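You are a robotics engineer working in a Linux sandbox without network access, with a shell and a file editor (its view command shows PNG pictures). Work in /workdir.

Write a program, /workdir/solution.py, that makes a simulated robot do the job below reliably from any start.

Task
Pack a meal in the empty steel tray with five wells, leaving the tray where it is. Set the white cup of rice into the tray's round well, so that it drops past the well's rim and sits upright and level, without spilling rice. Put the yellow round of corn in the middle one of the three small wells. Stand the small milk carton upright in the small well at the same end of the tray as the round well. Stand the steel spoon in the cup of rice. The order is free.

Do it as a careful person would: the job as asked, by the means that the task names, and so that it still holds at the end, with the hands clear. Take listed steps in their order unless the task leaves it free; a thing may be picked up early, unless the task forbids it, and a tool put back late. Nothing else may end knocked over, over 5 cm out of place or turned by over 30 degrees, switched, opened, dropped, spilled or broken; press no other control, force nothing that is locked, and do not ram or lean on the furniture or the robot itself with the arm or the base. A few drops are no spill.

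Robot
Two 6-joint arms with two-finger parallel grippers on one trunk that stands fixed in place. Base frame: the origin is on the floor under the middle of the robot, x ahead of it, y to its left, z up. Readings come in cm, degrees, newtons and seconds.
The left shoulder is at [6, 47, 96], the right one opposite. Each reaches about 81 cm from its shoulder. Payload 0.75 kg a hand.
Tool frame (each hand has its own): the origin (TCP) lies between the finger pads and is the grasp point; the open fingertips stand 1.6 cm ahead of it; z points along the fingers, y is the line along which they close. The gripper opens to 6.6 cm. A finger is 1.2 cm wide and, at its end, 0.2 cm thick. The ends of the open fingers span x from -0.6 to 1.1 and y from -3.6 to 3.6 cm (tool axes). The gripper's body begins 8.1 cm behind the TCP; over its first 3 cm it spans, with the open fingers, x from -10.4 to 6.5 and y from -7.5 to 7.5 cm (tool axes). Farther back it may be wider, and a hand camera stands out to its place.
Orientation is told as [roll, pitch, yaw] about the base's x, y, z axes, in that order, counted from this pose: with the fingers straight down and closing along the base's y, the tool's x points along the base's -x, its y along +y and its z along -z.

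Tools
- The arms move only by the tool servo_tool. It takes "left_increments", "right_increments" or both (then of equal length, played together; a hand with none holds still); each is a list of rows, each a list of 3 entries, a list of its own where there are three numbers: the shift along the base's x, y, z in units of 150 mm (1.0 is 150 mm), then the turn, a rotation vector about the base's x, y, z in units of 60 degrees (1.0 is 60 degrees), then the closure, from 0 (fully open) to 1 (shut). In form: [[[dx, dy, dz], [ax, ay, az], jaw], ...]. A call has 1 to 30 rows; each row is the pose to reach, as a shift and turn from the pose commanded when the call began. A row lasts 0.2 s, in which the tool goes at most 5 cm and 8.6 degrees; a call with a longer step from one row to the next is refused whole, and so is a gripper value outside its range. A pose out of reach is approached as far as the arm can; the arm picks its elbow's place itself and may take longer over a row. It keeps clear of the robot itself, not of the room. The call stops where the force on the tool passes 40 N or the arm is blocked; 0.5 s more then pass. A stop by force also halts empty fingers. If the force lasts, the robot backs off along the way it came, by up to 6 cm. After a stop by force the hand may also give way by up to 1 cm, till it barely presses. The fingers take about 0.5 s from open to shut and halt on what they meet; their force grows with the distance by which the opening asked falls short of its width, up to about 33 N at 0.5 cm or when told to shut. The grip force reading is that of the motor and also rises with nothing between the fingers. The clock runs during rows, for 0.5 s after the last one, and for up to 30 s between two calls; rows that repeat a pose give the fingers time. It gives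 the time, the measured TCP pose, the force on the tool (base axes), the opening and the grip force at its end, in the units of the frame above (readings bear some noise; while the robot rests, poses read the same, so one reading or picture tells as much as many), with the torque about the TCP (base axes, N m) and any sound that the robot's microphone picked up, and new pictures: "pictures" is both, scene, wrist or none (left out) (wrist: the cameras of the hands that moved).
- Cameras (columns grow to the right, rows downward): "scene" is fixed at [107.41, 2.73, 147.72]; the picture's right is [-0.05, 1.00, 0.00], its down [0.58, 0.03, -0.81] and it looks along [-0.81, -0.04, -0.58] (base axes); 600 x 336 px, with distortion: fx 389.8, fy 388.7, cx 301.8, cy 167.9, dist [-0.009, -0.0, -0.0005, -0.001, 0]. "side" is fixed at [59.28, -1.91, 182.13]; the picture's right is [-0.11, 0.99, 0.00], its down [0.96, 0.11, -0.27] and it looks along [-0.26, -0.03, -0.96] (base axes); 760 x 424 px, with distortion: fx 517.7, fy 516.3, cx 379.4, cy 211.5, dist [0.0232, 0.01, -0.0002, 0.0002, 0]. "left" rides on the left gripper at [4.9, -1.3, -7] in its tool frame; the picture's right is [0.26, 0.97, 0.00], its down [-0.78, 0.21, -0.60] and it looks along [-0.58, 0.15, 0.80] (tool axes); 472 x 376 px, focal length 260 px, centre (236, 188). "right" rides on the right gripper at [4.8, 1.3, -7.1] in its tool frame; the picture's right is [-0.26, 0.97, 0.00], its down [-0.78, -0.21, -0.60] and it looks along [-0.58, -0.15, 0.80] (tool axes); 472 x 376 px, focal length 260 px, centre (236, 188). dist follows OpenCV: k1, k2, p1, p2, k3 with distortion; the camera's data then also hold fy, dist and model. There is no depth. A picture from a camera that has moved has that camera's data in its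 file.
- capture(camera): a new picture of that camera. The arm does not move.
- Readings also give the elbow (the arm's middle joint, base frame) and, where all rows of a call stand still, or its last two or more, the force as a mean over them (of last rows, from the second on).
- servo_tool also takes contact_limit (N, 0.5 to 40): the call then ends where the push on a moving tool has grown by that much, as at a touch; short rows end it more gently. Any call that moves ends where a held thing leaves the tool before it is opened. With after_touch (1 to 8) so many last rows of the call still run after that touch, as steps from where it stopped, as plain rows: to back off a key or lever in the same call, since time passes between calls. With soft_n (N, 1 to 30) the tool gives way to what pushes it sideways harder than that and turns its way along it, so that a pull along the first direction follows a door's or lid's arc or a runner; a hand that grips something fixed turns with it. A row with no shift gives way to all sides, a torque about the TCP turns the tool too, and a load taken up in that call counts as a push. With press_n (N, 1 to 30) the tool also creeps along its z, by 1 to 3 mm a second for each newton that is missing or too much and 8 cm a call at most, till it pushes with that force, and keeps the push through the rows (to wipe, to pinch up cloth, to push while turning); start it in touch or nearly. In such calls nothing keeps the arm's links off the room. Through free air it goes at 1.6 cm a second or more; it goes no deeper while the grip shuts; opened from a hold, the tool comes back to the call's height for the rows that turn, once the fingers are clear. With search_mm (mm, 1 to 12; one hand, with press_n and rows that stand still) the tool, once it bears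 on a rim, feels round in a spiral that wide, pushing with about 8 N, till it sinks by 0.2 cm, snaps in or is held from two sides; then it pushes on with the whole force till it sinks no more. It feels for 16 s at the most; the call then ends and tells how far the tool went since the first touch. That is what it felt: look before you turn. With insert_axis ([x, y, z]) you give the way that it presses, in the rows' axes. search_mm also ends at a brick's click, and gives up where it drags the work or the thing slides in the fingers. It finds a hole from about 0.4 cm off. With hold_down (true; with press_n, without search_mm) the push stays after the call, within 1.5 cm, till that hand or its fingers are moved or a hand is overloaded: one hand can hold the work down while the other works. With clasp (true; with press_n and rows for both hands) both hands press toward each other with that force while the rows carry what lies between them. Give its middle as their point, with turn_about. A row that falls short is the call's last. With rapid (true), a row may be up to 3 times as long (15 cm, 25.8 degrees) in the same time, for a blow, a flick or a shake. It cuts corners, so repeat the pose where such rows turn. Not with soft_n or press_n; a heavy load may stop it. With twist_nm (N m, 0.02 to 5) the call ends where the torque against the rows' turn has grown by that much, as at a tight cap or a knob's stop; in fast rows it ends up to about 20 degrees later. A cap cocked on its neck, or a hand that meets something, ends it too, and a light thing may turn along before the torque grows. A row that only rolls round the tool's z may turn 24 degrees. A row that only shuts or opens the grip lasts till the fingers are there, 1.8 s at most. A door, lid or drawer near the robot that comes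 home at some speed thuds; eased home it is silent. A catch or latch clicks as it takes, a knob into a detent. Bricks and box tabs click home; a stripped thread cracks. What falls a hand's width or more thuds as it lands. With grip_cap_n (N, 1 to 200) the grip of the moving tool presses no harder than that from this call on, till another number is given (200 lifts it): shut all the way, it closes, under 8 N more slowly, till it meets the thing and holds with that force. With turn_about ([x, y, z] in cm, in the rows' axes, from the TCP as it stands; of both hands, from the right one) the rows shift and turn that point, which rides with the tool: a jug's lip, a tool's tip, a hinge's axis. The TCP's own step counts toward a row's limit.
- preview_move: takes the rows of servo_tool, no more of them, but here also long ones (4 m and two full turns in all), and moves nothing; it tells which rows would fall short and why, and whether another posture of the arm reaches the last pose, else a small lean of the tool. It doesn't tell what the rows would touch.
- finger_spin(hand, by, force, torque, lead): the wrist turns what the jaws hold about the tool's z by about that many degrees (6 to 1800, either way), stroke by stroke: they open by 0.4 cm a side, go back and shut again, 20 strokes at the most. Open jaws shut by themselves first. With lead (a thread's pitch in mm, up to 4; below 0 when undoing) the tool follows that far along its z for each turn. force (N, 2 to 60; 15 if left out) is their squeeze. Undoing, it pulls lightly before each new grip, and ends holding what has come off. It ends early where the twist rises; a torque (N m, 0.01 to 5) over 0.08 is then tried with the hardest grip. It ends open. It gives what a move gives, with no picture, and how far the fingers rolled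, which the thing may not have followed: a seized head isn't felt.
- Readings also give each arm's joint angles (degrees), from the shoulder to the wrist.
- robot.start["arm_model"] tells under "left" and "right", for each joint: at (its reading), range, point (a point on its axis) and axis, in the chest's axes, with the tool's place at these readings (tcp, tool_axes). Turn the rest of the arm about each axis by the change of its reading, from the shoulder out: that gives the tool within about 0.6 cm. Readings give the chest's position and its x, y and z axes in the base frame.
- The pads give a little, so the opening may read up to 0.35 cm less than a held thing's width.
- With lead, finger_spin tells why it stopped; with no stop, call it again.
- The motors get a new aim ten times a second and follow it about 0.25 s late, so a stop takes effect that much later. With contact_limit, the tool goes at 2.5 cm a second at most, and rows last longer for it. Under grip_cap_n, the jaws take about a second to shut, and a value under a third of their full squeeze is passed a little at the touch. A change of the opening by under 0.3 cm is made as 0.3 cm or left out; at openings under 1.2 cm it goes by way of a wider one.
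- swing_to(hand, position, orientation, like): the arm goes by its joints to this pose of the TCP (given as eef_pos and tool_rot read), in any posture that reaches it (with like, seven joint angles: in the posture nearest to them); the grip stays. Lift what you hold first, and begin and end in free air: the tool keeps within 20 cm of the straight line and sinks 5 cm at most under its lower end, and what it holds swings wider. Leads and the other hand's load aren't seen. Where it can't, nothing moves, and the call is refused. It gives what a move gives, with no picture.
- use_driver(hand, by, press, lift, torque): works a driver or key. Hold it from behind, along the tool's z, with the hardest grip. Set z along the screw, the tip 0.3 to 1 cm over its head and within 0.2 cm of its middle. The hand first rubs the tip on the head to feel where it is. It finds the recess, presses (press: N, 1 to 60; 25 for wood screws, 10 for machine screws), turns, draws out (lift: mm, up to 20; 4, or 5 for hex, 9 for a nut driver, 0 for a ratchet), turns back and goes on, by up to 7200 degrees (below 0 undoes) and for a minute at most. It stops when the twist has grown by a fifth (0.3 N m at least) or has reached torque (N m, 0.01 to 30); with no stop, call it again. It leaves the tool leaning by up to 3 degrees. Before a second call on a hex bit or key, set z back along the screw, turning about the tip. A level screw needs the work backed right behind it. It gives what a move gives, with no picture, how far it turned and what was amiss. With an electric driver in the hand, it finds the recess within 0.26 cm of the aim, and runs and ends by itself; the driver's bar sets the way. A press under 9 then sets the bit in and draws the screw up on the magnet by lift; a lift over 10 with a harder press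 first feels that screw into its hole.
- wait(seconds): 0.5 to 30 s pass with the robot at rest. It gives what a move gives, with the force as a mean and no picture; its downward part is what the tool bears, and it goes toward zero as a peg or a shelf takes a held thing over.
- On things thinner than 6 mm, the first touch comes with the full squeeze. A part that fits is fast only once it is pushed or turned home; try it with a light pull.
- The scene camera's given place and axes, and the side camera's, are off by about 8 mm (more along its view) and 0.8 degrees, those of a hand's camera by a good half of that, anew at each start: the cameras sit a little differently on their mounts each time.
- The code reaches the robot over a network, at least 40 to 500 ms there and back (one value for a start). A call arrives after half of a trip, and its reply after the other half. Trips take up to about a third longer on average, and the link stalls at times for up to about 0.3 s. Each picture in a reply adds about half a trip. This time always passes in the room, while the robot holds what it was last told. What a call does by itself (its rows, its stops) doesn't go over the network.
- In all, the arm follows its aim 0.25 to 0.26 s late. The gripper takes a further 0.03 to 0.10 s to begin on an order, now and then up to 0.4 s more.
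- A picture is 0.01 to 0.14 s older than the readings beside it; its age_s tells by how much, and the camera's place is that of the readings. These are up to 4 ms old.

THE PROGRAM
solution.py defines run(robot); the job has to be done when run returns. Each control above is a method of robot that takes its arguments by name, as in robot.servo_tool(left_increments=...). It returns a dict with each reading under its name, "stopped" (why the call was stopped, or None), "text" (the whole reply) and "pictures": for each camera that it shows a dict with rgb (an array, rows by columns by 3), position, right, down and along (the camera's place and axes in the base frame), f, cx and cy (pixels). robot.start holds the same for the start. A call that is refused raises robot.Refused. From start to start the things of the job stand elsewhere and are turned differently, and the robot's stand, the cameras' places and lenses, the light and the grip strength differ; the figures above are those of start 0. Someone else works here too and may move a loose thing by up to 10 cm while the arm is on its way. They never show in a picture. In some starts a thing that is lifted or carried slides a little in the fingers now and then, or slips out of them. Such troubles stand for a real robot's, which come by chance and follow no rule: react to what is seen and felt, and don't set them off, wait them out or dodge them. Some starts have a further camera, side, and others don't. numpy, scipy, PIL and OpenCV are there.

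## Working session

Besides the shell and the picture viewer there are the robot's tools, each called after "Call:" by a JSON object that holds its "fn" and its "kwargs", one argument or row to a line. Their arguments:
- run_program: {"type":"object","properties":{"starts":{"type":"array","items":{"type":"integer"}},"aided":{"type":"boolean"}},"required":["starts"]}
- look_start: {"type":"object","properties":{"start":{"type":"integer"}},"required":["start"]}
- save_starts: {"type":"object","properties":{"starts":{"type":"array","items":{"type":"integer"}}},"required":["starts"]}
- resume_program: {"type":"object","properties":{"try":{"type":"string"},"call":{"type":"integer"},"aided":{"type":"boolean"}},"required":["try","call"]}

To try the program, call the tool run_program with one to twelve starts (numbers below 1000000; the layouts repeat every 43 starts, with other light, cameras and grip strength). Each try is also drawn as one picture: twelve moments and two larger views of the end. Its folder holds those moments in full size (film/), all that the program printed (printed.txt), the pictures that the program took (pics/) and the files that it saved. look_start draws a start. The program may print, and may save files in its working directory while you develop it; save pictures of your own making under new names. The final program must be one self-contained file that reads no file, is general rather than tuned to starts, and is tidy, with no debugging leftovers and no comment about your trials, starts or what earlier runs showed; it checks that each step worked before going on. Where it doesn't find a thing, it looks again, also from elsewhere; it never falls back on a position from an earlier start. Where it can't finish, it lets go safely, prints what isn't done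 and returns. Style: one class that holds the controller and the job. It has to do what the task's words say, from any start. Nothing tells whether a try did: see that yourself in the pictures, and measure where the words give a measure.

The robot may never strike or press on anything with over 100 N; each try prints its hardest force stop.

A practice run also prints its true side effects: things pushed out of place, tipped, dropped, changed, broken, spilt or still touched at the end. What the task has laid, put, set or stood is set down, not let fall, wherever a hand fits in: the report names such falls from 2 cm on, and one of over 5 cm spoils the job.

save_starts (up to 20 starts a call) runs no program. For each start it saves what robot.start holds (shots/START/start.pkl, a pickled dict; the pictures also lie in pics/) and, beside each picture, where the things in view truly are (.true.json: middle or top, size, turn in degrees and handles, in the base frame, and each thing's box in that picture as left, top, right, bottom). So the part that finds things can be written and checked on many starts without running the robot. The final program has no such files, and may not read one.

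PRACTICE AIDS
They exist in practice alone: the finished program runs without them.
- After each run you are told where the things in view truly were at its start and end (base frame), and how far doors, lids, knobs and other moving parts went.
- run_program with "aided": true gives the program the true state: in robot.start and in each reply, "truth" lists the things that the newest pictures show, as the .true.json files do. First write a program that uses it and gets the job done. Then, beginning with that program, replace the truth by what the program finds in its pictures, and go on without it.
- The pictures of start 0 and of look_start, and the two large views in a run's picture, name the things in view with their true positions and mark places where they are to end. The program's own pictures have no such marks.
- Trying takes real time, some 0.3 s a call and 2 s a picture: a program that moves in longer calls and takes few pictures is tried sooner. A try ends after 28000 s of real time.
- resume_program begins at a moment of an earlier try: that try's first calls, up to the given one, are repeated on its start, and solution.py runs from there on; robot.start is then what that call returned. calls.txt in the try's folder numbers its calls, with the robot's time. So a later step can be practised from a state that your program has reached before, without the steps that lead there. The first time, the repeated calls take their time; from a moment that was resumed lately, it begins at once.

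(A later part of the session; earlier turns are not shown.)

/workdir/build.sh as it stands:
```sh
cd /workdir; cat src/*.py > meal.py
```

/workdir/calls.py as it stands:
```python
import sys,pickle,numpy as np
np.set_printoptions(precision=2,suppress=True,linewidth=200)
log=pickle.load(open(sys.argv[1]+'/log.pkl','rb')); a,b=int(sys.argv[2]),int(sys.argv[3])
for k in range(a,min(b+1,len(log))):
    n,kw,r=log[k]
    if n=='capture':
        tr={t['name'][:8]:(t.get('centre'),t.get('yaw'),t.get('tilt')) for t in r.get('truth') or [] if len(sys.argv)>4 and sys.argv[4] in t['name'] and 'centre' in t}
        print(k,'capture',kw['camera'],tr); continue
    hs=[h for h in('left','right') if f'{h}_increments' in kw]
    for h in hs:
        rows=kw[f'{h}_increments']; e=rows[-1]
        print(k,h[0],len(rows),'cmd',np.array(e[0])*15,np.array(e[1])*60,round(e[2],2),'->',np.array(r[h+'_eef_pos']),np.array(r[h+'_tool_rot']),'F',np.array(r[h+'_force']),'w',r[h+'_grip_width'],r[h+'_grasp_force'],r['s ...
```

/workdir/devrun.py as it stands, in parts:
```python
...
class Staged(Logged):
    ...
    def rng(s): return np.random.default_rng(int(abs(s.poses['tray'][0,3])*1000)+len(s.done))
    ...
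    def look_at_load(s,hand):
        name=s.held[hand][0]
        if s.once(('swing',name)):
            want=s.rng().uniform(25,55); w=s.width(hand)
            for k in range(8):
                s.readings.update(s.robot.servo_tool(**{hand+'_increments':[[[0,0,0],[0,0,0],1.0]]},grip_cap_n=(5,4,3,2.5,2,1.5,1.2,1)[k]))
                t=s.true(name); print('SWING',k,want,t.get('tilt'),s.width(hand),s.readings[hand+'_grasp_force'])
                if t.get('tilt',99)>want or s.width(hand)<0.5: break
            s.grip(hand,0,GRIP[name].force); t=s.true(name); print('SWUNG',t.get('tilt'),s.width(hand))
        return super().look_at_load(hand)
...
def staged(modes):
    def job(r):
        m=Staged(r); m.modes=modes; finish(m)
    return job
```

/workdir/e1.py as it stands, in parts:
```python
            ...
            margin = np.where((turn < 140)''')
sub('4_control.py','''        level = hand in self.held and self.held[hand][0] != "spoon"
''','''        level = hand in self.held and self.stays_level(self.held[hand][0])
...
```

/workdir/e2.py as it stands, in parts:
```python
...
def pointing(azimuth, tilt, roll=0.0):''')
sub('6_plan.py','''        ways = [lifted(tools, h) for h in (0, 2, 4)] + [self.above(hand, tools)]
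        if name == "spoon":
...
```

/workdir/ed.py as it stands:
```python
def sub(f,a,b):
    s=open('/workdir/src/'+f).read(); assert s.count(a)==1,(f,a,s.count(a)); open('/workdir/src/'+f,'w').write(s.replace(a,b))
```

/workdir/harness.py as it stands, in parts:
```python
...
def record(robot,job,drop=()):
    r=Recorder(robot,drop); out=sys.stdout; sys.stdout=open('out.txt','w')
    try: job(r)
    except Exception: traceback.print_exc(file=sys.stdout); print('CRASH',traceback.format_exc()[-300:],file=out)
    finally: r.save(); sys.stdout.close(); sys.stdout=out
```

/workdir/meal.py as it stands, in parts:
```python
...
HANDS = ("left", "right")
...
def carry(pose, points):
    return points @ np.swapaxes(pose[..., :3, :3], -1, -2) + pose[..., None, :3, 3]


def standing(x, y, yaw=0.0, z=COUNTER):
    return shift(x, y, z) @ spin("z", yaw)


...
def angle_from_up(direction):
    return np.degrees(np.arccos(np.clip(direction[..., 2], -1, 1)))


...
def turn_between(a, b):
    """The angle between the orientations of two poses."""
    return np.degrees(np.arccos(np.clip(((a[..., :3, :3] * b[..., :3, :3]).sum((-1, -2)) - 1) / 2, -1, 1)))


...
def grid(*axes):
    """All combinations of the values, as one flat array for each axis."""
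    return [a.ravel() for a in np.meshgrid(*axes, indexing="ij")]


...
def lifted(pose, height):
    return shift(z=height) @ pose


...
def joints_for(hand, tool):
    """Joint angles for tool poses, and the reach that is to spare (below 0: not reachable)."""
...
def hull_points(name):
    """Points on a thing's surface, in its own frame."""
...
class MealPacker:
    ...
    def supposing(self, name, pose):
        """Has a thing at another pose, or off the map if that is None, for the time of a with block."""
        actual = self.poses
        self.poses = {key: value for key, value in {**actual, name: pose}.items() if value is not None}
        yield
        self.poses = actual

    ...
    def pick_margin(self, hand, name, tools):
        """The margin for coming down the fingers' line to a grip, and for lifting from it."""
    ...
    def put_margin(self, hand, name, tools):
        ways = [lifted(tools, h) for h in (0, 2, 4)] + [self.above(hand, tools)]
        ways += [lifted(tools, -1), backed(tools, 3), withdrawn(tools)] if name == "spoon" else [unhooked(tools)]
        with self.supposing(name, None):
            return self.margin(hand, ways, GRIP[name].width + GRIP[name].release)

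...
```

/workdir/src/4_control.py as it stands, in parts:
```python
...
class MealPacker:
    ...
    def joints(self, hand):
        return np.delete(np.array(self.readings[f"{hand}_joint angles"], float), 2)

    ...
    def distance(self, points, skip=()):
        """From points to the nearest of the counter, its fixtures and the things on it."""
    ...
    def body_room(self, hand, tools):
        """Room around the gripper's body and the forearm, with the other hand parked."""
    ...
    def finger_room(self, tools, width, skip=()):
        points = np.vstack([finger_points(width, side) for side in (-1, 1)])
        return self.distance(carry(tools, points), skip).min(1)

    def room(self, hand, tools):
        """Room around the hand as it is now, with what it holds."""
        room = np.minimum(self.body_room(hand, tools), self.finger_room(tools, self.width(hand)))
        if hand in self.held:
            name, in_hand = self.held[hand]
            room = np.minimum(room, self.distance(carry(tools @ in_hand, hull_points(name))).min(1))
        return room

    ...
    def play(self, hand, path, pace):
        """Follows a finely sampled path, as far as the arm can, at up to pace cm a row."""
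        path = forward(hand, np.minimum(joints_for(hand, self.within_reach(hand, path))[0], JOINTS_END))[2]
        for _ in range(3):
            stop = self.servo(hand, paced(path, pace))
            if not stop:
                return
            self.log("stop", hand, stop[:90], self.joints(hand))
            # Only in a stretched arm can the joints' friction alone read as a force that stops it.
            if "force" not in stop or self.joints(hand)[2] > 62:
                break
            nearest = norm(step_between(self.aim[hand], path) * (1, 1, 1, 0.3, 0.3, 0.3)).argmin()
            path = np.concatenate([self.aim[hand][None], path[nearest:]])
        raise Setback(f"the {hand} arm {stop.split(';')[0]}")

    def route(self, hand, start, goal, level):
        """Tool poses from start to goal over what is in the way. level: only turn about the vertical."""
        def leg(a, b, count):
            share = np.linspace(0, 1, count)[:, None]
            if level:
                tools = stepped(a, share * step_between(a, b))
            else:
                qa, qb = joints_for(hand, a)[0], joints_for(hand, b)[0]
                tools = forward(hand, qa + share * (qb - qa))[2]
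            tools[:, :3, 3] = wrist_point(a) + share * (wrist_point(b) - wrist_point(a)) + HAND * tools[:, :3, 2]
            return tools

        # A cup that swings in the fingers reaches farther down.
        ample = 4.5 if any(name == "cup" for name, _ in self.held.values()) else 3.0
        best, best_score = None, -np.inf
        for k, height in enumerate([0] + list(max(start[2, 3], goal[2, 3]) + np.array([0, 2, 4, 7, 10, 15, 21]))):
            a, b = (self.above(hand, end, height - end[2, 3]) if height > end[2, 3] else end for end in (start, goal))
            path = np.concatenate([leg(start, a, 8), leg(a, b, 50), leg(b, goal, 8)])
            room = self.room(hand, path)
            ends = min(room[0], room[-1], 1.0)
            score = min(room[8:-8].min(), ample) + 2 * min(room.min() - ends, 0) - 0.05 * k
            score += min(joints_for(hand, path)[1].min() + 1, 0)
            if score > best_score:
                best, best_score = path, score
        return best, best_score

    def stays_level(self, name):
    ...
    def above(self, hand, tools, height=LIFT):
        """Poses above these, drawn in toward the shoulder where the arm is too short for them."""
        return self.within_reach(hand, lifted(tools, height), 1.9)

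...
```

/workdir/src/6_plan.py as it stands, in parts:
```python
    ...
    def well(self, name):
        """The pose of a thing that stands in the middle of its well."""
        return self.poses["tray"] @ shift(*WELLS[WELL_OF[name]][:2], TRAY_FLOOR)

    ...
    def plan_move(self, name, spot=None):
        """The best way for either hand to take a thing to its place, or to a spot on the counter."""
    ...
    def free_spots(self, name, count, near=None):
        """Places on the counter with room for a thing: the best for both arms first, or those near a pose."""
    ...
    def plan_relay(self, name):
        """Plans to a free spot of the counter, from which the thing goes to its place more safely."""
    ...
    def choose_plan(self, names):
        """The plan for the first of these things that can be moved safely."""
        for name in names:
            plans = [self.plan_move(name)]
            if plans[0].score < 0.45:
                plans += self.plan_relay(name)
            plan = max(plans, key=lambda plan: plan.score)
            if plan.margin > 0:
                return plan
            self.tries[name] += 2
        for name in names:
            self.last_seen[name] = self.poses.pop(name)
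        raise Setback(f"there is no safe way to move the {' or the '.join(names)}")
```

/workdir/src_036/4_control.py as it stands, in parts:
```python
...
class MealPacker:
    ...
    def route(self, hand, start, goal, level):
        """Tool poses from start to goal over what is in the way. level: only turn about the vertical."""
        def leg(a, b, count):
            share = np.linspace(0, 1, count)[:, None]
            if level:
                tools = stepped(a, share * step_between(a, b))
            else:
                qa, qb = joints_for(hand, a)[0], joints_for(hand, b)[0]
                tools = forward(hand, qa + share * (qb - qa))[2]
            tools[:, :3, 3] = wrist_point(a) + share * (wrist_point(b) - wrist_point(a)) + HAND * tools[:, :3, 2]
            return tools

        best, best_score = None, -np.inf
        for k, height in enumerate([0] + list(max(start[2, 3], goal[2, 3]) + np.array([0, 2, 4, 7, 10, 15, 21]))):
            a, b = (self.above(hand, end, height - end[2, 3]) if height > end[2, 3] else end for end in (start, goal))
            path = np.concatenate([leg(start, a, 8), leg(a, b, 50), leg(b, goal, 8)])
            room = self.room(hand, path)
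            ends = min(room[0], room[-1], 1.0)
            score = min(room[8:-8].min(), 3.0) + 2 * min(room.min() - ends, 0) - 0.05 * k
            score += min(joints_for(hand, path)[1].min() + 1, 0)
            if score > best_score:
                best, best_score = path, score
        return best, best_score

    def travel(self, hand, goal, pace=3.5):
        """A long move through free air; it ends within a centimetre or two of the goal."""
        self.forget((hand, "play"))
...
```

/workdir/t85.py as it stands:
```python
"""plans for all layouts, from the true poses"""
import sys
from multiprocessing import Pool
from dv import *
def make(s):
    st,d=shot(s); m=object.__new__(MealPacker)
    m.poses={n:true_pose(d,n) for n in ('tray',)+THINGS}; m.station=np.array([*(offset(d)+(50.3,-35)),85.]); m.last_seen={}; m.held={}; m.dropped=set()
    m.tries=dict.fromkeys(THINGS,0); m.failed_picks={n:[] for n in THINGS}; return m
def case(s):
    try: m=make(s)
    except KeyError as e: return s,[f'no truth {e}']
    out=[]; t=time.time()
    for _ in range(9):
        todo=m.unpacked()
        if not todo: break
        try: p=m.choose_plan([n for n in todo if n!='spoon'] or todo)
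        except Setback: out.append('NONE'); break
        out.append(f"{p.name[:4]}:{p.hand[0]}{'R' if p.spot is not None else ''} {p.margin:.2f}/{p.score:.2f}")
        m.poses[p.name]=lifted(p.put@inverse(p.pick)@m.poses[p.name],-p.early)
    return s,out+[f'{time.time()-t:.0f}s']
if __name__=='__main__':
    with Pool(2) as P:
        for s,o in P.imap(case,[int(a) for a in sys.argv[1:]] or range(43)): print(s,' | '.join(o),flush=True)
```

```bash
cd /workdir && cat > e3.py <<'EOF'
from ed import sub
sub('6_plan.py','''        """The plan for the first of these things that can be moved safely."""
        for name in names:
            plans = [self.plan_move(name)]
            if plans[0].score < 0.45:
                plans += self.plan_relay(name)
            plan = max(plans, key=lambda plan: plan.score)
            if plan.margin > 0:
                return plan
            self.tries[name] += 2
''','''        """The plan for the first of these things that can be moved with ease, or else safely at all."""
        tight = []
        for name in names:
            plans = [self.plan_move(name)]
            if plans[0].score < 0.45:
                plans += self.plan_relay(name)
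            plan = max(plans, key=lambda plan: plan.score)
            if plan.margin > 0.3:
                return plan
            if plan.margin > 0:
                tight.append(plan)
            else:
                self.tries[name] += 2
        if tight:
            return tight[0]
''')
EOF
python e3.py && sh build.sh && python t85.py 33 3; python - <<'EOF'
import sys; sys.path.insert(0,'/workdir')
from t85 import *
m=make(33); m.poses['corn']=m.well('corn')
for stage in range(2):
    for s in m.free_spots('cup',6):
        a=m.plan_move('cup',s)
        with m.supposing('cup',s): b=m.plan_move('cup')
        print(stage,s[:2,3],a.hand,round(a.margin,2),round(a.score,2),b.hand,round(b.margin,2),round(b.score,2))
    m.poses['carton']=m.well('carton')
EOF
```

```text
33 corn:lR 0.92/0.23 | corn:r 0.92/0.53 | cart:r 1.00/0.71 | cup:l 0.01/-0.40 | spoo:r 1.00/0.88 | 34s
3 corn:l 0.50/-0.11 | cup:rR 1.00/0.51 | cup:l 1.00/0.81 | cart:l 1.00/1.02 | spoo:r 1.00/0.98 | 20s
0 [38.3 23. ] left 0.01 -0.26 left 0.06 -0.22
0 [44.3 23. ] left 0.01 -0.26 left 0.06 -0.22
0 [38.3 17. ] right 0.6 0.29 left 0.06 -0.22
0 [ 40.3 -19. ] right 1.0 1.2 left 0.06 -0.33
0 [50.3 23. ] left 0.01 -0.26 left 0.06 -0.23
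0 [56.3 23. ] left 0.01 -0.26 left 0.06 -0.23
1 [36.3 21. ] left 0.01 -0.26 left 0.06 -0.22
1 [42.3 23. ] left 0.01 -0.26 left 0.06 -0.22
1 [36.3 27. ] left 0.01 -0.26 left 0.06 -0.22
1 [36.3 15. ] right 1.0 0.8 left 0.06 -0.22
1 [48.3 23. ] left 0.01 -0.26 left 0.06 -0.23
1 [ 40.3 -19. ] right 1.0 1.2 left 0.06 -0.33
```

```bash
cd /workdir && python - <<'EOF'
import pickle
log=pickle.load(open('runs/045_start33/log.pkl','rb'))
print(log[135][2]['text'][:700])
import numpy as np
np.set_printoptions(precision=1,suppress=True,linewidth=170)
print(np.array([np.r_[np.array(r[0])*15,np.array(r[1])*60] for r in log[135][1]['left_increments']]))
print(log[189][2]['text'][:500])
EOF
python calls.py runs/045_start33 108 114 | cut -c1-200; grep -l "fell short" runs/*/out.txt runs/*/printed.txt 2>/dev/null
```

```text
t: 240.6
left_eef_pos: [33.96, -9.72, 118.0]
left_tool_rot: [0.4, 48.9, 136.3]
left_force: [-5.0, 15.4, -7.9]
left_ft_torque: [-0.16, -0.2, 0.0]
left_grip_width: 1.6
left_grasp_force: 20.7
left_joint angles: [69.6, 40.6, 0.0, 16.7, -19.3, 77.3, -158.0]
left_elbow: [14.4, 24.5, 114.91]
left hand out of reach, approached as far as the arm can: row 10 (row 10: the arm is stretched; short by 0.6 cm and 1.0 degrees)
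right_eef_pos: [27.22, -32.95, 114.09]
right_tool_rot: [0.2, -0.3, 49.6]
right_force: [3.3, 2.4, 0.8]
right_ft_torque: [-0.01, 0.05, -0.01]
right_grip_width: 6.59
right_grasp_force: 0.0
right_joint angles: [33.4, -18.0, 0.0, 93.2, 0.2, 104.6, -16.3]
right_elbow: [2.99, -48.99, 126.4]

[[-0.1  0.3  0.6  0.1  0.   0. ]
 [-0.3  0.8  1.8  0.4  0.1  0.1]
 [-0.6  1.7  3.6  0.7  0.2  0.1]
 [-0.9  2.5  5.4  1.1  0.4  0.2]
 [-1.2  3.4  7.2  1.5  0.5  0.2]
 [-1.5  4.2  8.9  1.8  0.6  0.3]
 [-1.9  5.1 10.7  2.2  0.7  0.3]
 [-2.2  5.9 12.5  2.6  0.8  0.4]
 [-2.5  6.8 14.3  2.9  0.9  0.4]
 [-1.5  7.4 14.3  4.6  1.5  0.8]
 [ 0.3  8.2 14.4  4.6  1.5  0.8]
 [ 2.2  9.  14.4  4.6  1.5  0.8]
 [ 2.7  8.8 12.7  4.6  1.5  0.8]
 [ 3.   8.2 10.8  4.5  1.5  0.9]
 [ 3.3  7.6  8.9  4.5  1.5  0.9]
 [ 3.6  7.   7.   4.5  1.5  1. ]
 [ 3.9  6.5  5.1  4.5  1.5  1. ]
 [ 4.2  5.9  3.2  4.5  1.5  1. ]
 [ 4.5  5.3  1.3  4.5  1.5  1.1]
 [ 4.8  4.7 -0.6  4.5  1.5  1.1]
 [ 5.   4.4 -1.9  4.5  1.5  1.1]
 [ 5.1  4.2 -2.5  4.5  1.5  1.1]
 [ 5.1  4.2 -2.5  4.5  1.5  1.1]]
t: 333.2
left_eef_pos: [27.18, 33.13, 113.96]
left_tool_rot: [-1.2, 0.6, -50.4]
left_force: [5.6, -3.1, 7.9]
left_ft_torque: [0.17, 0.26, -0.03]
left_grip_width: 6.57
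left_grasp_force: 0.0
left_joint angles: [32.5, -17.6, 0.0, 93.1, 0.9, 105.5, -17.7]
left_elbow: [3.12, 48.81, 126.41]
right_eef_pos: [63.2, -6.01, 104.37]
right_tool_rot: [29.5, -42.2, 1.5]
right_force: [-25.8, -17.2, -9.1]
right_ft_torque: [0.11, -0.03, 0.01]
right_grip_width: 6.58
right_grasp_force: 0.0
right_joint angles: [34.0
108 l 5 cmd [ 1.25 -1.13 -1.3 ] [0.23 0.12 0.04] 0.3 -> [ 36.5  -18.29  91.58] [  1.4  49.7 136.1] F [-11.7  30.6   1. ] w 4.59 0.3  
109 l 2 cmd [ 0.02  0.12 -0.26] [ 0.08 -0.03  0.09] 0.3 -> [ 36.57 -18.36  91.45] [  2.   50.1 136.6] F [  8.  -25.    8.1] w 4.56 0.0  
110 l 2 cmd [-0.05  0.19 -0.13] [ 0.63 -0.01  0.06] 0.3 -> [ 36.64 -18.22  91.26] [  1.3  49.8 136.2] F [  5.5 -17.9   5.7] w 4.58 0.0  
111 l 3 cmd [0. 0. 0.] [0. 0. 0.] 1.0 -> [ 36.72 -18.09  91.15] [  1.   49.7 136.1] F [  7.2 -24.1   6.5] w 1.88 20.7  
112 l 10 cmd [-0.58  1.6   9.  ] [ 0. -0. -0.] 1.0 -> [ 36.14 -16.6   96.46] [ -1.6  46.4 133.8] F [ 0.5 -3.1 -8.7] w 1.64 21.0  
113 l 6 cmd [-0.03  0.07  3.69] [-3.58 -1.1   0.2 ] 1.0 -> [ 36.14 -16.61  99.9 ] [  1.   49.3 135.9] F [ -0.6   1.1 -10.9] w 1.64 21.2  
114 l 1 cmd [0 0 0] [0 0 0] 1.0 -> [ 36.2  -16.59 100.26] [  1.5  49.6 136.3] F [  7.8 -23.6  -1.9] w 1.64 4.1  
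runs/030_start142/out.txt
runs/033_start177/out.txt
runs/045_start33/out.txt
```

```bash
cd /workdir && cat > e3.py <<'EOF'
from ed import sub
sub('4_control.py',"""            # Only in a stretched arm can the joints' friction alone read as a force that stops it.
            if "force" not in stop or self.joints(hand)[2] > 62:
""","""            # Only a stretched arm stops in free air: for its reach, or for friction that reads as a force.
            if not ("force" in stop or "short" in stop) or self.joints(hand)[2] > 62:
""")
sub('4_control.py',"""        # A cup that swings in the fingers reaches farther down.
        ample = 4.5 if any(name == "cup" for name, _ in self.held.values()) else 3.0
        best, best_score = None, -np.inf
""","""        lowest = max(start[2, 3], goal[2, 3])
        best, best_merit = None, -np.inf
""")
sub('4_control.py',"""enumerate([0] + list(max(start[2, 3], goal[2, 3]) + np.array([0, 2, 4, 7, 10, 15, 21]))):""","""enumerate([0] + list(lowest + np.array([0, 2, 4, 7, 10, 15, 21]))):""")
sub('4_control.py',"""score = min(room[8:-8].min(), ample) + 2 * min(room.min() - ends, 0) - 0.05 * k
            score += min(joints_for(hand, path)[1].min() + 1, 0)
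            if score > best_score:
                best, best_score = path, score
        return best, best_score
""","""score = min(room[8:-8].min(), 3.0) + 2 * min(room.min() - ends, 0) - 0.05 * k
            score += min(joints_for(hand, path)[1].min() + 1, 0)
            # A load is kept low, so that it has less far to fall.
            merit = score - 0.06 * (hand in self.held) * max(height - lowest, 0)
            if merit > best_merit:
                best, best_merit = (path, score), merit
        return best
""")
sub('4_control.py',"""            room = np.minimum(room, self.distance(carry(tools @ in_hand, hull_points(name))).min(1))
""","""            # The cup reaches farther down if it swings in the fingers.
            load = lifted(tools @ in_hand, -1.5 * (name == "cup"))
            room = np.minimum(room, self.distance(carry(load, hull_points(name))).min(1))
""")
sub('6_plan.py','''        """The plan for the first of these things that can be moved with ease, or else safely at all."""
        tight = []
''','''        """The plan for the first of these things that can be moved safely."""
''')
sub('6_plan.py','''            if plan.margin > 0.3:
                return plan
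            if plan.margin > 0:
                tight.append(plan)
            else:
                self.tries[name] += 2
        if tight:
            return tight[0]
''','''            if plan.margin > 0:
                return plan
            self.tries[name] += 2
''')
EOF
python e3.py && sh build.sh && python - <<'EOF'
import sys; sys.path.insert(0,'/workdir')
from t85 import *
m=make(33); m.poses['corn']=m.well('corn'); name='cup'
grips,cost=m.grips(name)
for hand in HANDS:
    goals,early,gc=m.goals(hand,name,None); puts=goals[:,None]@grips[0]
    ways=[lifted(puts,h) for h in (0,2,4)]+[m.above(hand,puts)]
    with m.supposing(name,None):
        sp=np.min([joints_for(hand,w)[1] for w in ways],0)
        tilt=angle_from_up(-grips[0,:,:3,2]).round()
        for t in (35,40,45,50,55):
            k=tilt==t; s=sp[:,k]; i=np.argsort(-s.ravel())[:6]; T=puts[:,k].reshape(-1,4,4)[i]
            print(hand,t,'spare',s.ravel()[i],'fing',m.finger_room(T,3.1),'body',m.body_room(hand,T))
EOF
```

```text
left 35 spare [-2.12 -2.22 -2.25 -2.27 -2.35 -2.4 ] fing [0.39 0.69 0.89 0.69 1.19 1.19] body [4.25 5.67 4.75 4.25 6.05 4.75]
left 40 spare [-0.54 -0.64 -0.66 -0.74 -0.76 -0.86] fing [0.4 0.7 0.9 0.7 1.2 1.2] body [2.89 2.89 3.39 4.88 3.39 5.19]
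left 45 spare [0.97 0.85 0.67 0.66 0.63 0.58] fing [0.42 0.92 0.72 0.72 1.22 0.42] body [1.53 2.03 4.14 1.53 2.03 1.53]
left 50 spare [1.68 1.55 1.5  1.5  1.5  1.5 ] fing [0.44 0.94 1.19 0.74 0.69 0.44] body [0.16 0.66 2.11 3.15 1.69 0.16]
left 55 spare [3.03 2.91 2.64 2.55 2.55 2.54] fing [0.47 0.97 0.47 0.72 0.42 0.77] body [-0.24 -0.24 -0.45  0.72  1.2   2.7 ]
right 35 spare [-6.64 -6.71 -6.75 -6.75 -6.83 -6.87] fing [0.69 0.69 1.19 0.79 1.19 1.25] body [4.6  4.55 5.1  4.55 5.05 5.05]
right 40 spare [-5.05 -5.11 -5.16 -5.22 -5.31 -5.42] fing [0.7  0.7  1.2  1.2  0.79 1.26] body [3.3  3.19 3.78 3.69 3.19 3.69]
right 45 spare [-3.55 -3.58 -3.66 -3.69 -3.94 -3.94] fing [0.72 0.72 1.22 1.22 0.8  0.72] body [2.02 1.83 2.48 2.33 1.83 1.92]
right 50 spare [-2.15 -2.16 -2.25 -2.26 -2.54 -2.55] fing [0.74 0.74 1.24 1.24 0.74 0.74] body [0.96 0.46 1.28 0.96 0.72 0.52]
right 55 spare [-0.97 -1.02 -1.07 -1.07 -1.41 -1.41] fing [1.27 1.27 0.77 0.77 1.22 1.22] body [-0.05  0.56 -0.18  0.54  1.88  1.52]
```

```bash
cd /workdir && python - <<'EOF'
import sys; sys.path.insert(0,'/workdir')
from t85 import *
m=make(33); m.poses['corn']=m.well('corn'); name='cup'; hand='left'
m.poses['cup']=standing(38.3,17)
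grips,cost=m.grips(name)
goals,early,gc=m.goals(hand,name,None); puts=goals[:,None]@grips[0]
pm=m.put_margin(hand,name,puts); picks=m.poses[name]@grips; tk=m.pick_margin(hand,name,picks)
height,tilt,roll,side=grid((5.6,6.1),(0,15,25,35,40,45,50,55),(0,180),(-1,1))
for k in range(len(tilt)):
    if pm[:,k].max()>0:
        j=pm[:,k].argmax(); ok=np.flatnonzero(tk[:,k]>0.5)
        print(height[k],tilt[k],roll[k],side[k],round(pm[j,k],2),joints_for(hand,puts[j,k])[0],'picks',[(round(float(turn_between(picks[i,k],puts[j,k]))),round(joints_for(hand,picks[i,k])[0][5])) for i in ok])
EOF
```

```text
5.6 45 0 -1 0.24 [ 37.32  56.28  37.26  11.18  42.5  -15.88] picks []
5.6 45 0 1 0.29 [ 36.13  55.95  37.91 -18.43  44.1   26.49] picks []
5.6 45 180 -1 0.44 [ 33.22  55.56  39.57  28.4   47.59 137.94] picks []
5.6 45 180 1 0.65 [  36.27   54.38   41.85  -19.38   41.91 -152.19] picks []
5.6 50 0 -1 1.0 [ 32.84  53.5   45.18  35.71  41.26 -48.87] picks []
5.6 50 0 1 0.7 [32.28 54.01 44.19  1.04 31.8  -1.35] picks []
5.6 50 180 -1 1.0 [ 32.65  53.87  45.44  36.28  40.86 130.33] picks []
5.6 50 180 1 0.47 [  40.9    55.78   41.74  -40.13   46.89 -123.47] picks []
5.6 55 0 -1 1.0 [ 41.36  53.13  48.64 -16.73  24.43  20.13] picks []
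5.6 55 0 1 0.74 [ 36.88  50.12  54.47 -36.38  26.55  44.49] picks []
5.6 55 180 -1 1.0 [ 32.09  51.97  51.96  47.36  34.89 119.36] picks []
5.6 55 180 1 0.86 [ 28.04  56.67  42.8   32.5   31.37 139.69] picks []
6.1 45 0 -1 0.16 [ 37.32  56.16  36.54  11.    43.33 -15.64] picks []
6.1 45 0 1 0.21 [ 36.13  55.82  37.2  -18.16  44.9   26.12] picks []
6.1 45 180 -1 0.42 [ 37.24  54.43  40.79  11.64  40.88 163.49] picks []
6.1 45 180 1 0.57 [  36.27   54.19   41.26  -19.1    42.65 -152.57] picks []
6.1 50 0 -1 1.0 [ 37.09  52.15  46.81  15.64  32.52 -20.34] picks []
6.1 50 0 1 1.0 [ 36.52  52.03  47.05 -25.07  35.04  33.1 ] picks []
6.1 50 180 -1 1.0 [ 32.62  52.32  47.47  36.63  40.49 129.87] picks []
6.1 50 180 1 0.64 [  40.93   54.12   44.    -40.52   46.46 -122.9 ] picks []
6.1 55 0 -1 1.0 [ 41.36  52.83  48.27 -16.31  25.09  19.66] picks []
6.1 55 0 1 1.0 [ 41.33  54.09  45.81 -48.18  42.97  63.67] picks []
6.1 55 180 -1 1.0 [ 32.09  51.63  51.63  46.67  35.34 120.2 ] picks []
6.1 55 180 1 0.8 [ 28.04  56.38  42.39  31.9   31.96 140.39] picks []
```

```bash
cd /workdir && python - <<'EOF'
s=open('devrun.py').read()
s=s.replace("""[[[0,0,0],[0,0,0],1.0]]},grip_cap_n=(5,4,3,2.5,2,1.5,1.2,1)[k]))""","""[[[0,0,0],[0,0,0],1.0]] if k<1 else [[[0,0,z*(0.1+0.06*k)],[0,0,0],1.0] for z in (1,0,1,0,0)]},grip_cap_n=(2,1,1,1,1,1,1,1)[k],rapid=True))""").replace("want=s.rng().uniform(25,55)","want=s.rng().uniform(36,50)")
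open('devrun.py','w').write(s)
EOF
cat > solution.py <<'EOF'
import sys; sys.path.insert(0,'/workdir')
import harness, devrun
def run(robot): harness.record(robot,devrun.staged([('swing','cup')]))
EOF
```

```text
(no output)
```

Call:
{"fn": "run_program", "kwargs": {
  "starts": [40,38,2],
  "aided": true
}}

```text
start 40: the program ran to its end; ended at 347 s after 194 calls; force stops 0; side effects: none; picture: runs/047_start40/film.png
truly, at the start (base frame, cm): rice measuring cup middle [35.4, -22.4, 88.5], turned -4.0 degrees; left meal tray round well top [49.7, -4.6, 85.3], turned -90.0 degrees; corn round middle [45.6, 16.2, 86.8], turned -42.0 degrees; left meal tray middle small well top [58.3, 5.4, 85.3], turned -90.0 degrees; small plain milk carton middle [31.4, 12.0, 89.7], turned -28.0 degrees; left meal tray corner well top [49.0, 5.4, 85.3], turned -90.0 degrees; tasting spoon middle [34.5, -1.4, 85.2], turned 25.0 degrees; counter cloth middle [39.4, 31.8, 85.1], its own corners [[49.5, 25.9, 85.1], [49.4, 26.1, 85.3], [29.4, 26.4, 85.2], [29.5, 26.1, 85.1]], 52% lying open; steel meal tray middle [58.3, 0.0, 87.3], turned -90.0 degrees
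truly, at the end (base frame, cm): rice measuring cup middle [49.8, -4.9, 88.9], turned -27.0 degrees; left meal tray round well top [49.7, -4.6, 85.3], turned -90.0 degrees; corn round middle [58.3, 5.3, 87.1], turned -9.0 degrees; left meal tray middle small well top [58.3, 5.4, 85.3], turned -90.0 degrees; small plain milk carton middle [49.2, 5.2, 90.1], turned 0.0 degrees; left meal tray corner well top [49.0, 5.4, 85.3], turned -90.0 degrees; tasting spoon middle [49.7, -0.3, 93.0], turned -94.0 degrees; counter cloth middle [39.4, 31.8, 85.1], its own corners [[49.5, 25.9, 85.1], [49.4, 26.1, 85.3], [29.4, 26.4, 85.2], [29.5, 26.1, 85.1]], 52% lying open; label printer start button middle [58.3, 40.0, 93.2], slid to -0.0 (shut 0.0, open 0.5); cup sealer lever middle [65.2, -45.0, 110.3], turned to -0.0 degrees (shut 0.0, open 63.0); cup sealer switch middle [48.7, -59.5, 89.0], turned to 0.0 degrees (shut 0.0, open 90.0)
truly, parts that move: label printer start button slides from 0 (shut) to 5 (open) mm: -0 at the start, -0 to -0 on the way, -0 at the end; cup sealer lever turns from 0 (shut) to 63 (open) degrees: -0 at the start, -0 to -0 on the way, -0 at the end; cup sealer switch turns from 0 (shut) to 90 (open) degrees: 0 at the start, 0 to 0 on the way, 0 at the end; packing counter third column first drawer slides from 0 (shut) to 432 (open) mm: 0 at the start, 0 to 0 on the way, 0 at the end; sealing film roll turns from 0 (shut) to 360 (open) degrees: 0 at the start, 0 to 0 on the way, 0 at the end

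start 38: the program ran to its end; ended at 377 s after 210 calls; force stops 0; side effects: none; picture: runs/047_start38/film.png
truly, at the start (base frame, cm): rice measuring cup middle [34.0, -8.4, 88.5], turned -98.0 degrees; left meal tray round well top [68.0, 21.3, 85.3], turned 77.0 degrees; corn round middle [43.7, 41.2, 86.8], turned 52.0 degrees; left meal tray middle small well top [57.4, 13.5, 85.3], turned 77.0 degrees; small plain milk carton middle [32.8, 20.0, 89.7], turned -135.0 degrees; left meal tray corner well top [66.4, 11.4, 85.3], turned 77.0 degrees; tasting spoon middle [38.6, 10.6, 85.2], turned 90.0 degrees; counter cloth middle [39.4, 51.8, 85.1], its own corners [[49.5, 45.9, 85.1], [49.4, 46.1, 85.3], [29.4, 46.4, 85.2], [29.5, 46.1, 85.1]], 52% lying open; steel meal tray middle [58.6, 18.8, 87.3], turned 77.0 degrees; cup sealer lever middle [65.2, -25.0, 110.3], turned to -0.0 degrees (shut 0.0, open 63.0)
truly, at the end (base frame, cm): rice measuring cup middle [67.9, 21.5, 88.9], turned -78.0 degrees; left meal tray round well top [68.0, 21.3, 85.3], turned 77.0 degrees; corn round middle [57.3, 13.6, 87.1], turned 22.0 degrees; left meal tray middle small well top [57.4, 13.5, 85.3], turned 77.0 degrees; small plain milk carton middle [66.7, 11.6, 90.1], turned 167.0 degrees; left meal tray corner well top [66.4, 11.4, 85.3], turned 77.0 degrees; tasting spoon middle [69.4, 18.8, 91.1], turned 129.0 degrees; cup sealer switch middle [48.7, -39.5, 89.0], turned to 0.0 degrees (shut 0.0, open 90.0); counter cloth middle [39.4, 51.8, 85.1], its own corners [[49.5, 45.9, 85.1], [49.4, 46.1, 85.3], [29.4, 46.4, 85.2], [29.5, 46.1, 85.1]], 52% lying open; cup sealer lever middle [65.2, -25.0, 110.3], turned to -0.0 degrees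 (shut 0.0, open 63.0); steel meal tray middle [58.6, 18.8, 87.3], turned 77.0 degrees
truly, parts that move: cup sealer lever turns from 0 (shut) to 63 (open) degrees: -0 at the start, -0 to -0 on the way, -0 at the end; cup sealer switch turns from 0 (shut) to 90 (open) degrees: 0 at the start, 0 to 0 on the way, 0 at the end; label printer start button slides from 0 (shut) to 5 (open) mm: -0 at the start, -0 to -0 on the way, -0 at the end; packing counter third column first drawer slides from 0 (shut) to 432 (open) mm: 0 at the start, 0 to 0 on the way, 0 at the end; sealing film roll turns from 0 (shut) to 360 (open) degrees: 0 at the start, 0 to 0 on the way, 0 at the end

start 2: the program ran to its end; ended at 355 s after 189 calls; force stops 0; side effects: none; picture: runs/047_start2/film.png
truly, at the start (base frame, cm): rice measuring cup middle [44.1, -33.7, 88.5], turned -169.0 degrees; left meal tray round well top [61.1, -10.6, 85.3], turned 3.0 degrees; corn round middle [47.8, 19.4, 86.8], turned 162.0 degrees; left meal tray middle small well top [50.7, -2.5, 85.3], turned 3.0 degrees; small plain milk carton middle [40.0, 6.8, 89.7], turned 158.0 degrees; left meal tray corner well top [51.2, -11.8, 85.3], turned 3.0 degrees; tasting spoon middle [37.9, -12.3, 85.2], turned -94.0 degrees; steel meal tray middle [56.1, -2.2, 87.3], turned 3.0 degrees; counter cloth middle [39.4, 31.8, 85.1], its own corners [[49.5, 25.9, 85.1], [49.4, 26.1, 85.3], [29.4, 26.4, 85.2], [29.5, 26.1, 85.1]], 52% lying open; cup sealer lever middle [65.2, -45.0, 110.3], turned to -0.0 degrees (shut 0.0, open 63.0)
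truly, at the end (base frame, cm): rice measuring cup middle [60.7, -10.7, 88.9], turned -176.0 degrees; left meal tray round well top [61.1, -10.6, 85.3], turned 3.0 degrees; corn round middle [50.6, -2.3, 87.1], turned 166.0 degrees; left meal tray middle small well top [50.7, -2.4, 85.3], turned 3.0 degrees; small plain milk carton middle [51.4, -11.4, 90.1], turned 177.0 degrees; left meal tray corner well top [51.1, -11.7, 85.3], turned 3.0 degrees; tasting spoon middle [59.7, -6.9, 93.2], turned -82.0 degrees; counter cloth middle [39.4, 31.8, 85.1], its own corners [[49.5, 25.9, 85.1], [49.4, 26.1, 85.3], [29.4, 26.4, 85.2], [29.5, 26.1, 85.1]], 52% lying open; label printer start button middle [58.3, 40.0, 93.2], slid to -0.0 (shut 0.0, open 0.5); cup sealer lever middle [65.2, -45.0, 110.3], turned to -0.0 degrees (shut 0.0, open 63.0); cup sealer switch middle [48.7, -59.5, 89.0], turned to 0.0 degrees (shut 0.0, open 90.0)
truly, parts that move: cup sealer lever turns from 0 (shut) to 63 (open) degrees: -0 at the start, -0 to -0 on the way, -0 at the end; cup sealer switch turns from 0 (shut) to 90 (open) degrees: 0 at the start, 0 to 0 on the way, 0 at the end; label printer start button slides from 0 (shut) to 5 (open) mm: -0 at the start, -0 to -0 on the way, -0 at the end; packing counter third column first drawer slides from 0 (shut) to 432 (open) mm: 0 at the start, 0 to 0 on the way, 0 at the end; sealing film roll turns from 0 (shut) to 360 (open) degrees: 0 at the start, 0 to 0 on the way, 0 at the end; packing counter third column second drawer slides from 0 (shut) to 432 (open) mm: 0 at the start, 0 to 0 on the way, 0 at the end
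```

```bash
cd /workdir && cp final_solution.py solution.py; ls -d runs/04[5-9]*; python rep.py runs/047* | cut -c1-220; grep -h "SWING\|SWUNG" runs/047*/out.txt | cut -c1-50
```

```text
runs/045_start10
runs/045_start33
runs/045_start37
runs/045_start40
runs/047_start2
runs/047_start38
runs/047_start40
== 047_start2 corn 0.1 z87.1 t0|cup 0.4 z88.9 t0|cart 0.4 z90.1 t0|spoon r3.9 z93.2 t112 minlik 0.47 The meal is packed. cpu 54 t 354.7
   [92 t170] load cup [ 45.17 -34.43  96.17] y-1 t21 TRUE d[0.67 0.67 0.27] y-172 t22 0.55 [  0.48   2.12   1.83 -16.1    9.83  -9.32] 1.62
== 047_start38 corn 0.1 z87.1 t0|cup 0.2 z88.9 t0|cart 0.4 z90.1 t0|spoon r3.1 z91.1 t48 minlik 0.4 The meal is packed. cpu 54 t 377.4
   Setback: the cup is not in the left hand.
   [95 t170] stop left fell short of its aim [  71.3   48.8   15.3  -30.1  106.3 -116.3]
   [201 t357] at put spoon [-0.97  0.1  -2.76 -0.78  0.52 -1.18] 2.00
== 047_start40 corn 0.1 z87.1 t0|cup 0.3 z88.9 t0|cart 0.3 z90.1 t0|spoon r4.6 z93.0 t60 minlik 0.44 The meal is packed. cpu 56 t 347.2
   [97 t172] load cup [ 36.83 -22.09  95.71] y-1 t17 TRUE d[0.33 0.31 0.31] y-7 t19 0.61 [ -0.39   1.67   2.   -16.11   2.41  -6.44] 1.52
SWING 0 49.65787812744206 23 1.68 1.7
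SWING 1 49.65787812744206 23 1.68 2.4
SWING 2 49.65787812744206 23 1.68 2.5
SWING 3 49.65787812744206 22 1.68 2.0
SWING 4 49.65787812744206 23 1.68 2.8
SWING 5 49.65787812744206 22 1.72 2.2
SWING 6 49.65787812744206 23 1.72 2.4
SWING 7 49.65787812744206 23 1.72 2.3
SWUNG 22 1.62
SWING 0 47.51627569609172 18 1.65 3.9
SWING 1 47.51627569609172 20 1.67 3.6
SWING 2 47.51627569609172 20 1.69 4.0
SWING 3 47.51627569609172 21 1.69 3.4
SWING 4 47.51627569609172 22 1.69 3.5
SWING 5 47.51627569609172 23 1.72 3.0
SWING 6 47.51627569609172 23 1.76 3.0
SWING 7 47.51627569609172 0 0.0 9.6
SWUNG 0 0.0
SWING 0 49.84755444472819 17 1.58 3.6
SWING 1 49.84755444472819 18 1.58 2.9
SWING 2 49.84755444472819 19 1.58 3.4
SWING 3 49.84755444472819 19 1.58 3.4
SWING 4 49.84755444472819 19 1.58 3.7
SWING 5 49.84755444472819 20 1.58 3.9
SWING 6 49.84755444472819 20 1.58 3.4
SWING 7 49.84755444472819 20 1.58 3.5
SWUNG 19 1.52
```

```bash
cd /workdir && sh build.sh && python final.py && cat dev_wrapper.py && cp dev_wrapper.py solution.py
```

```text
1673 lines; longer than 120: [(1254, 122)]
import sys; sys.path.insert(0,'/workdir')
import harness, devrun
def run(robot): harness.record(robot,devrun.job)
```

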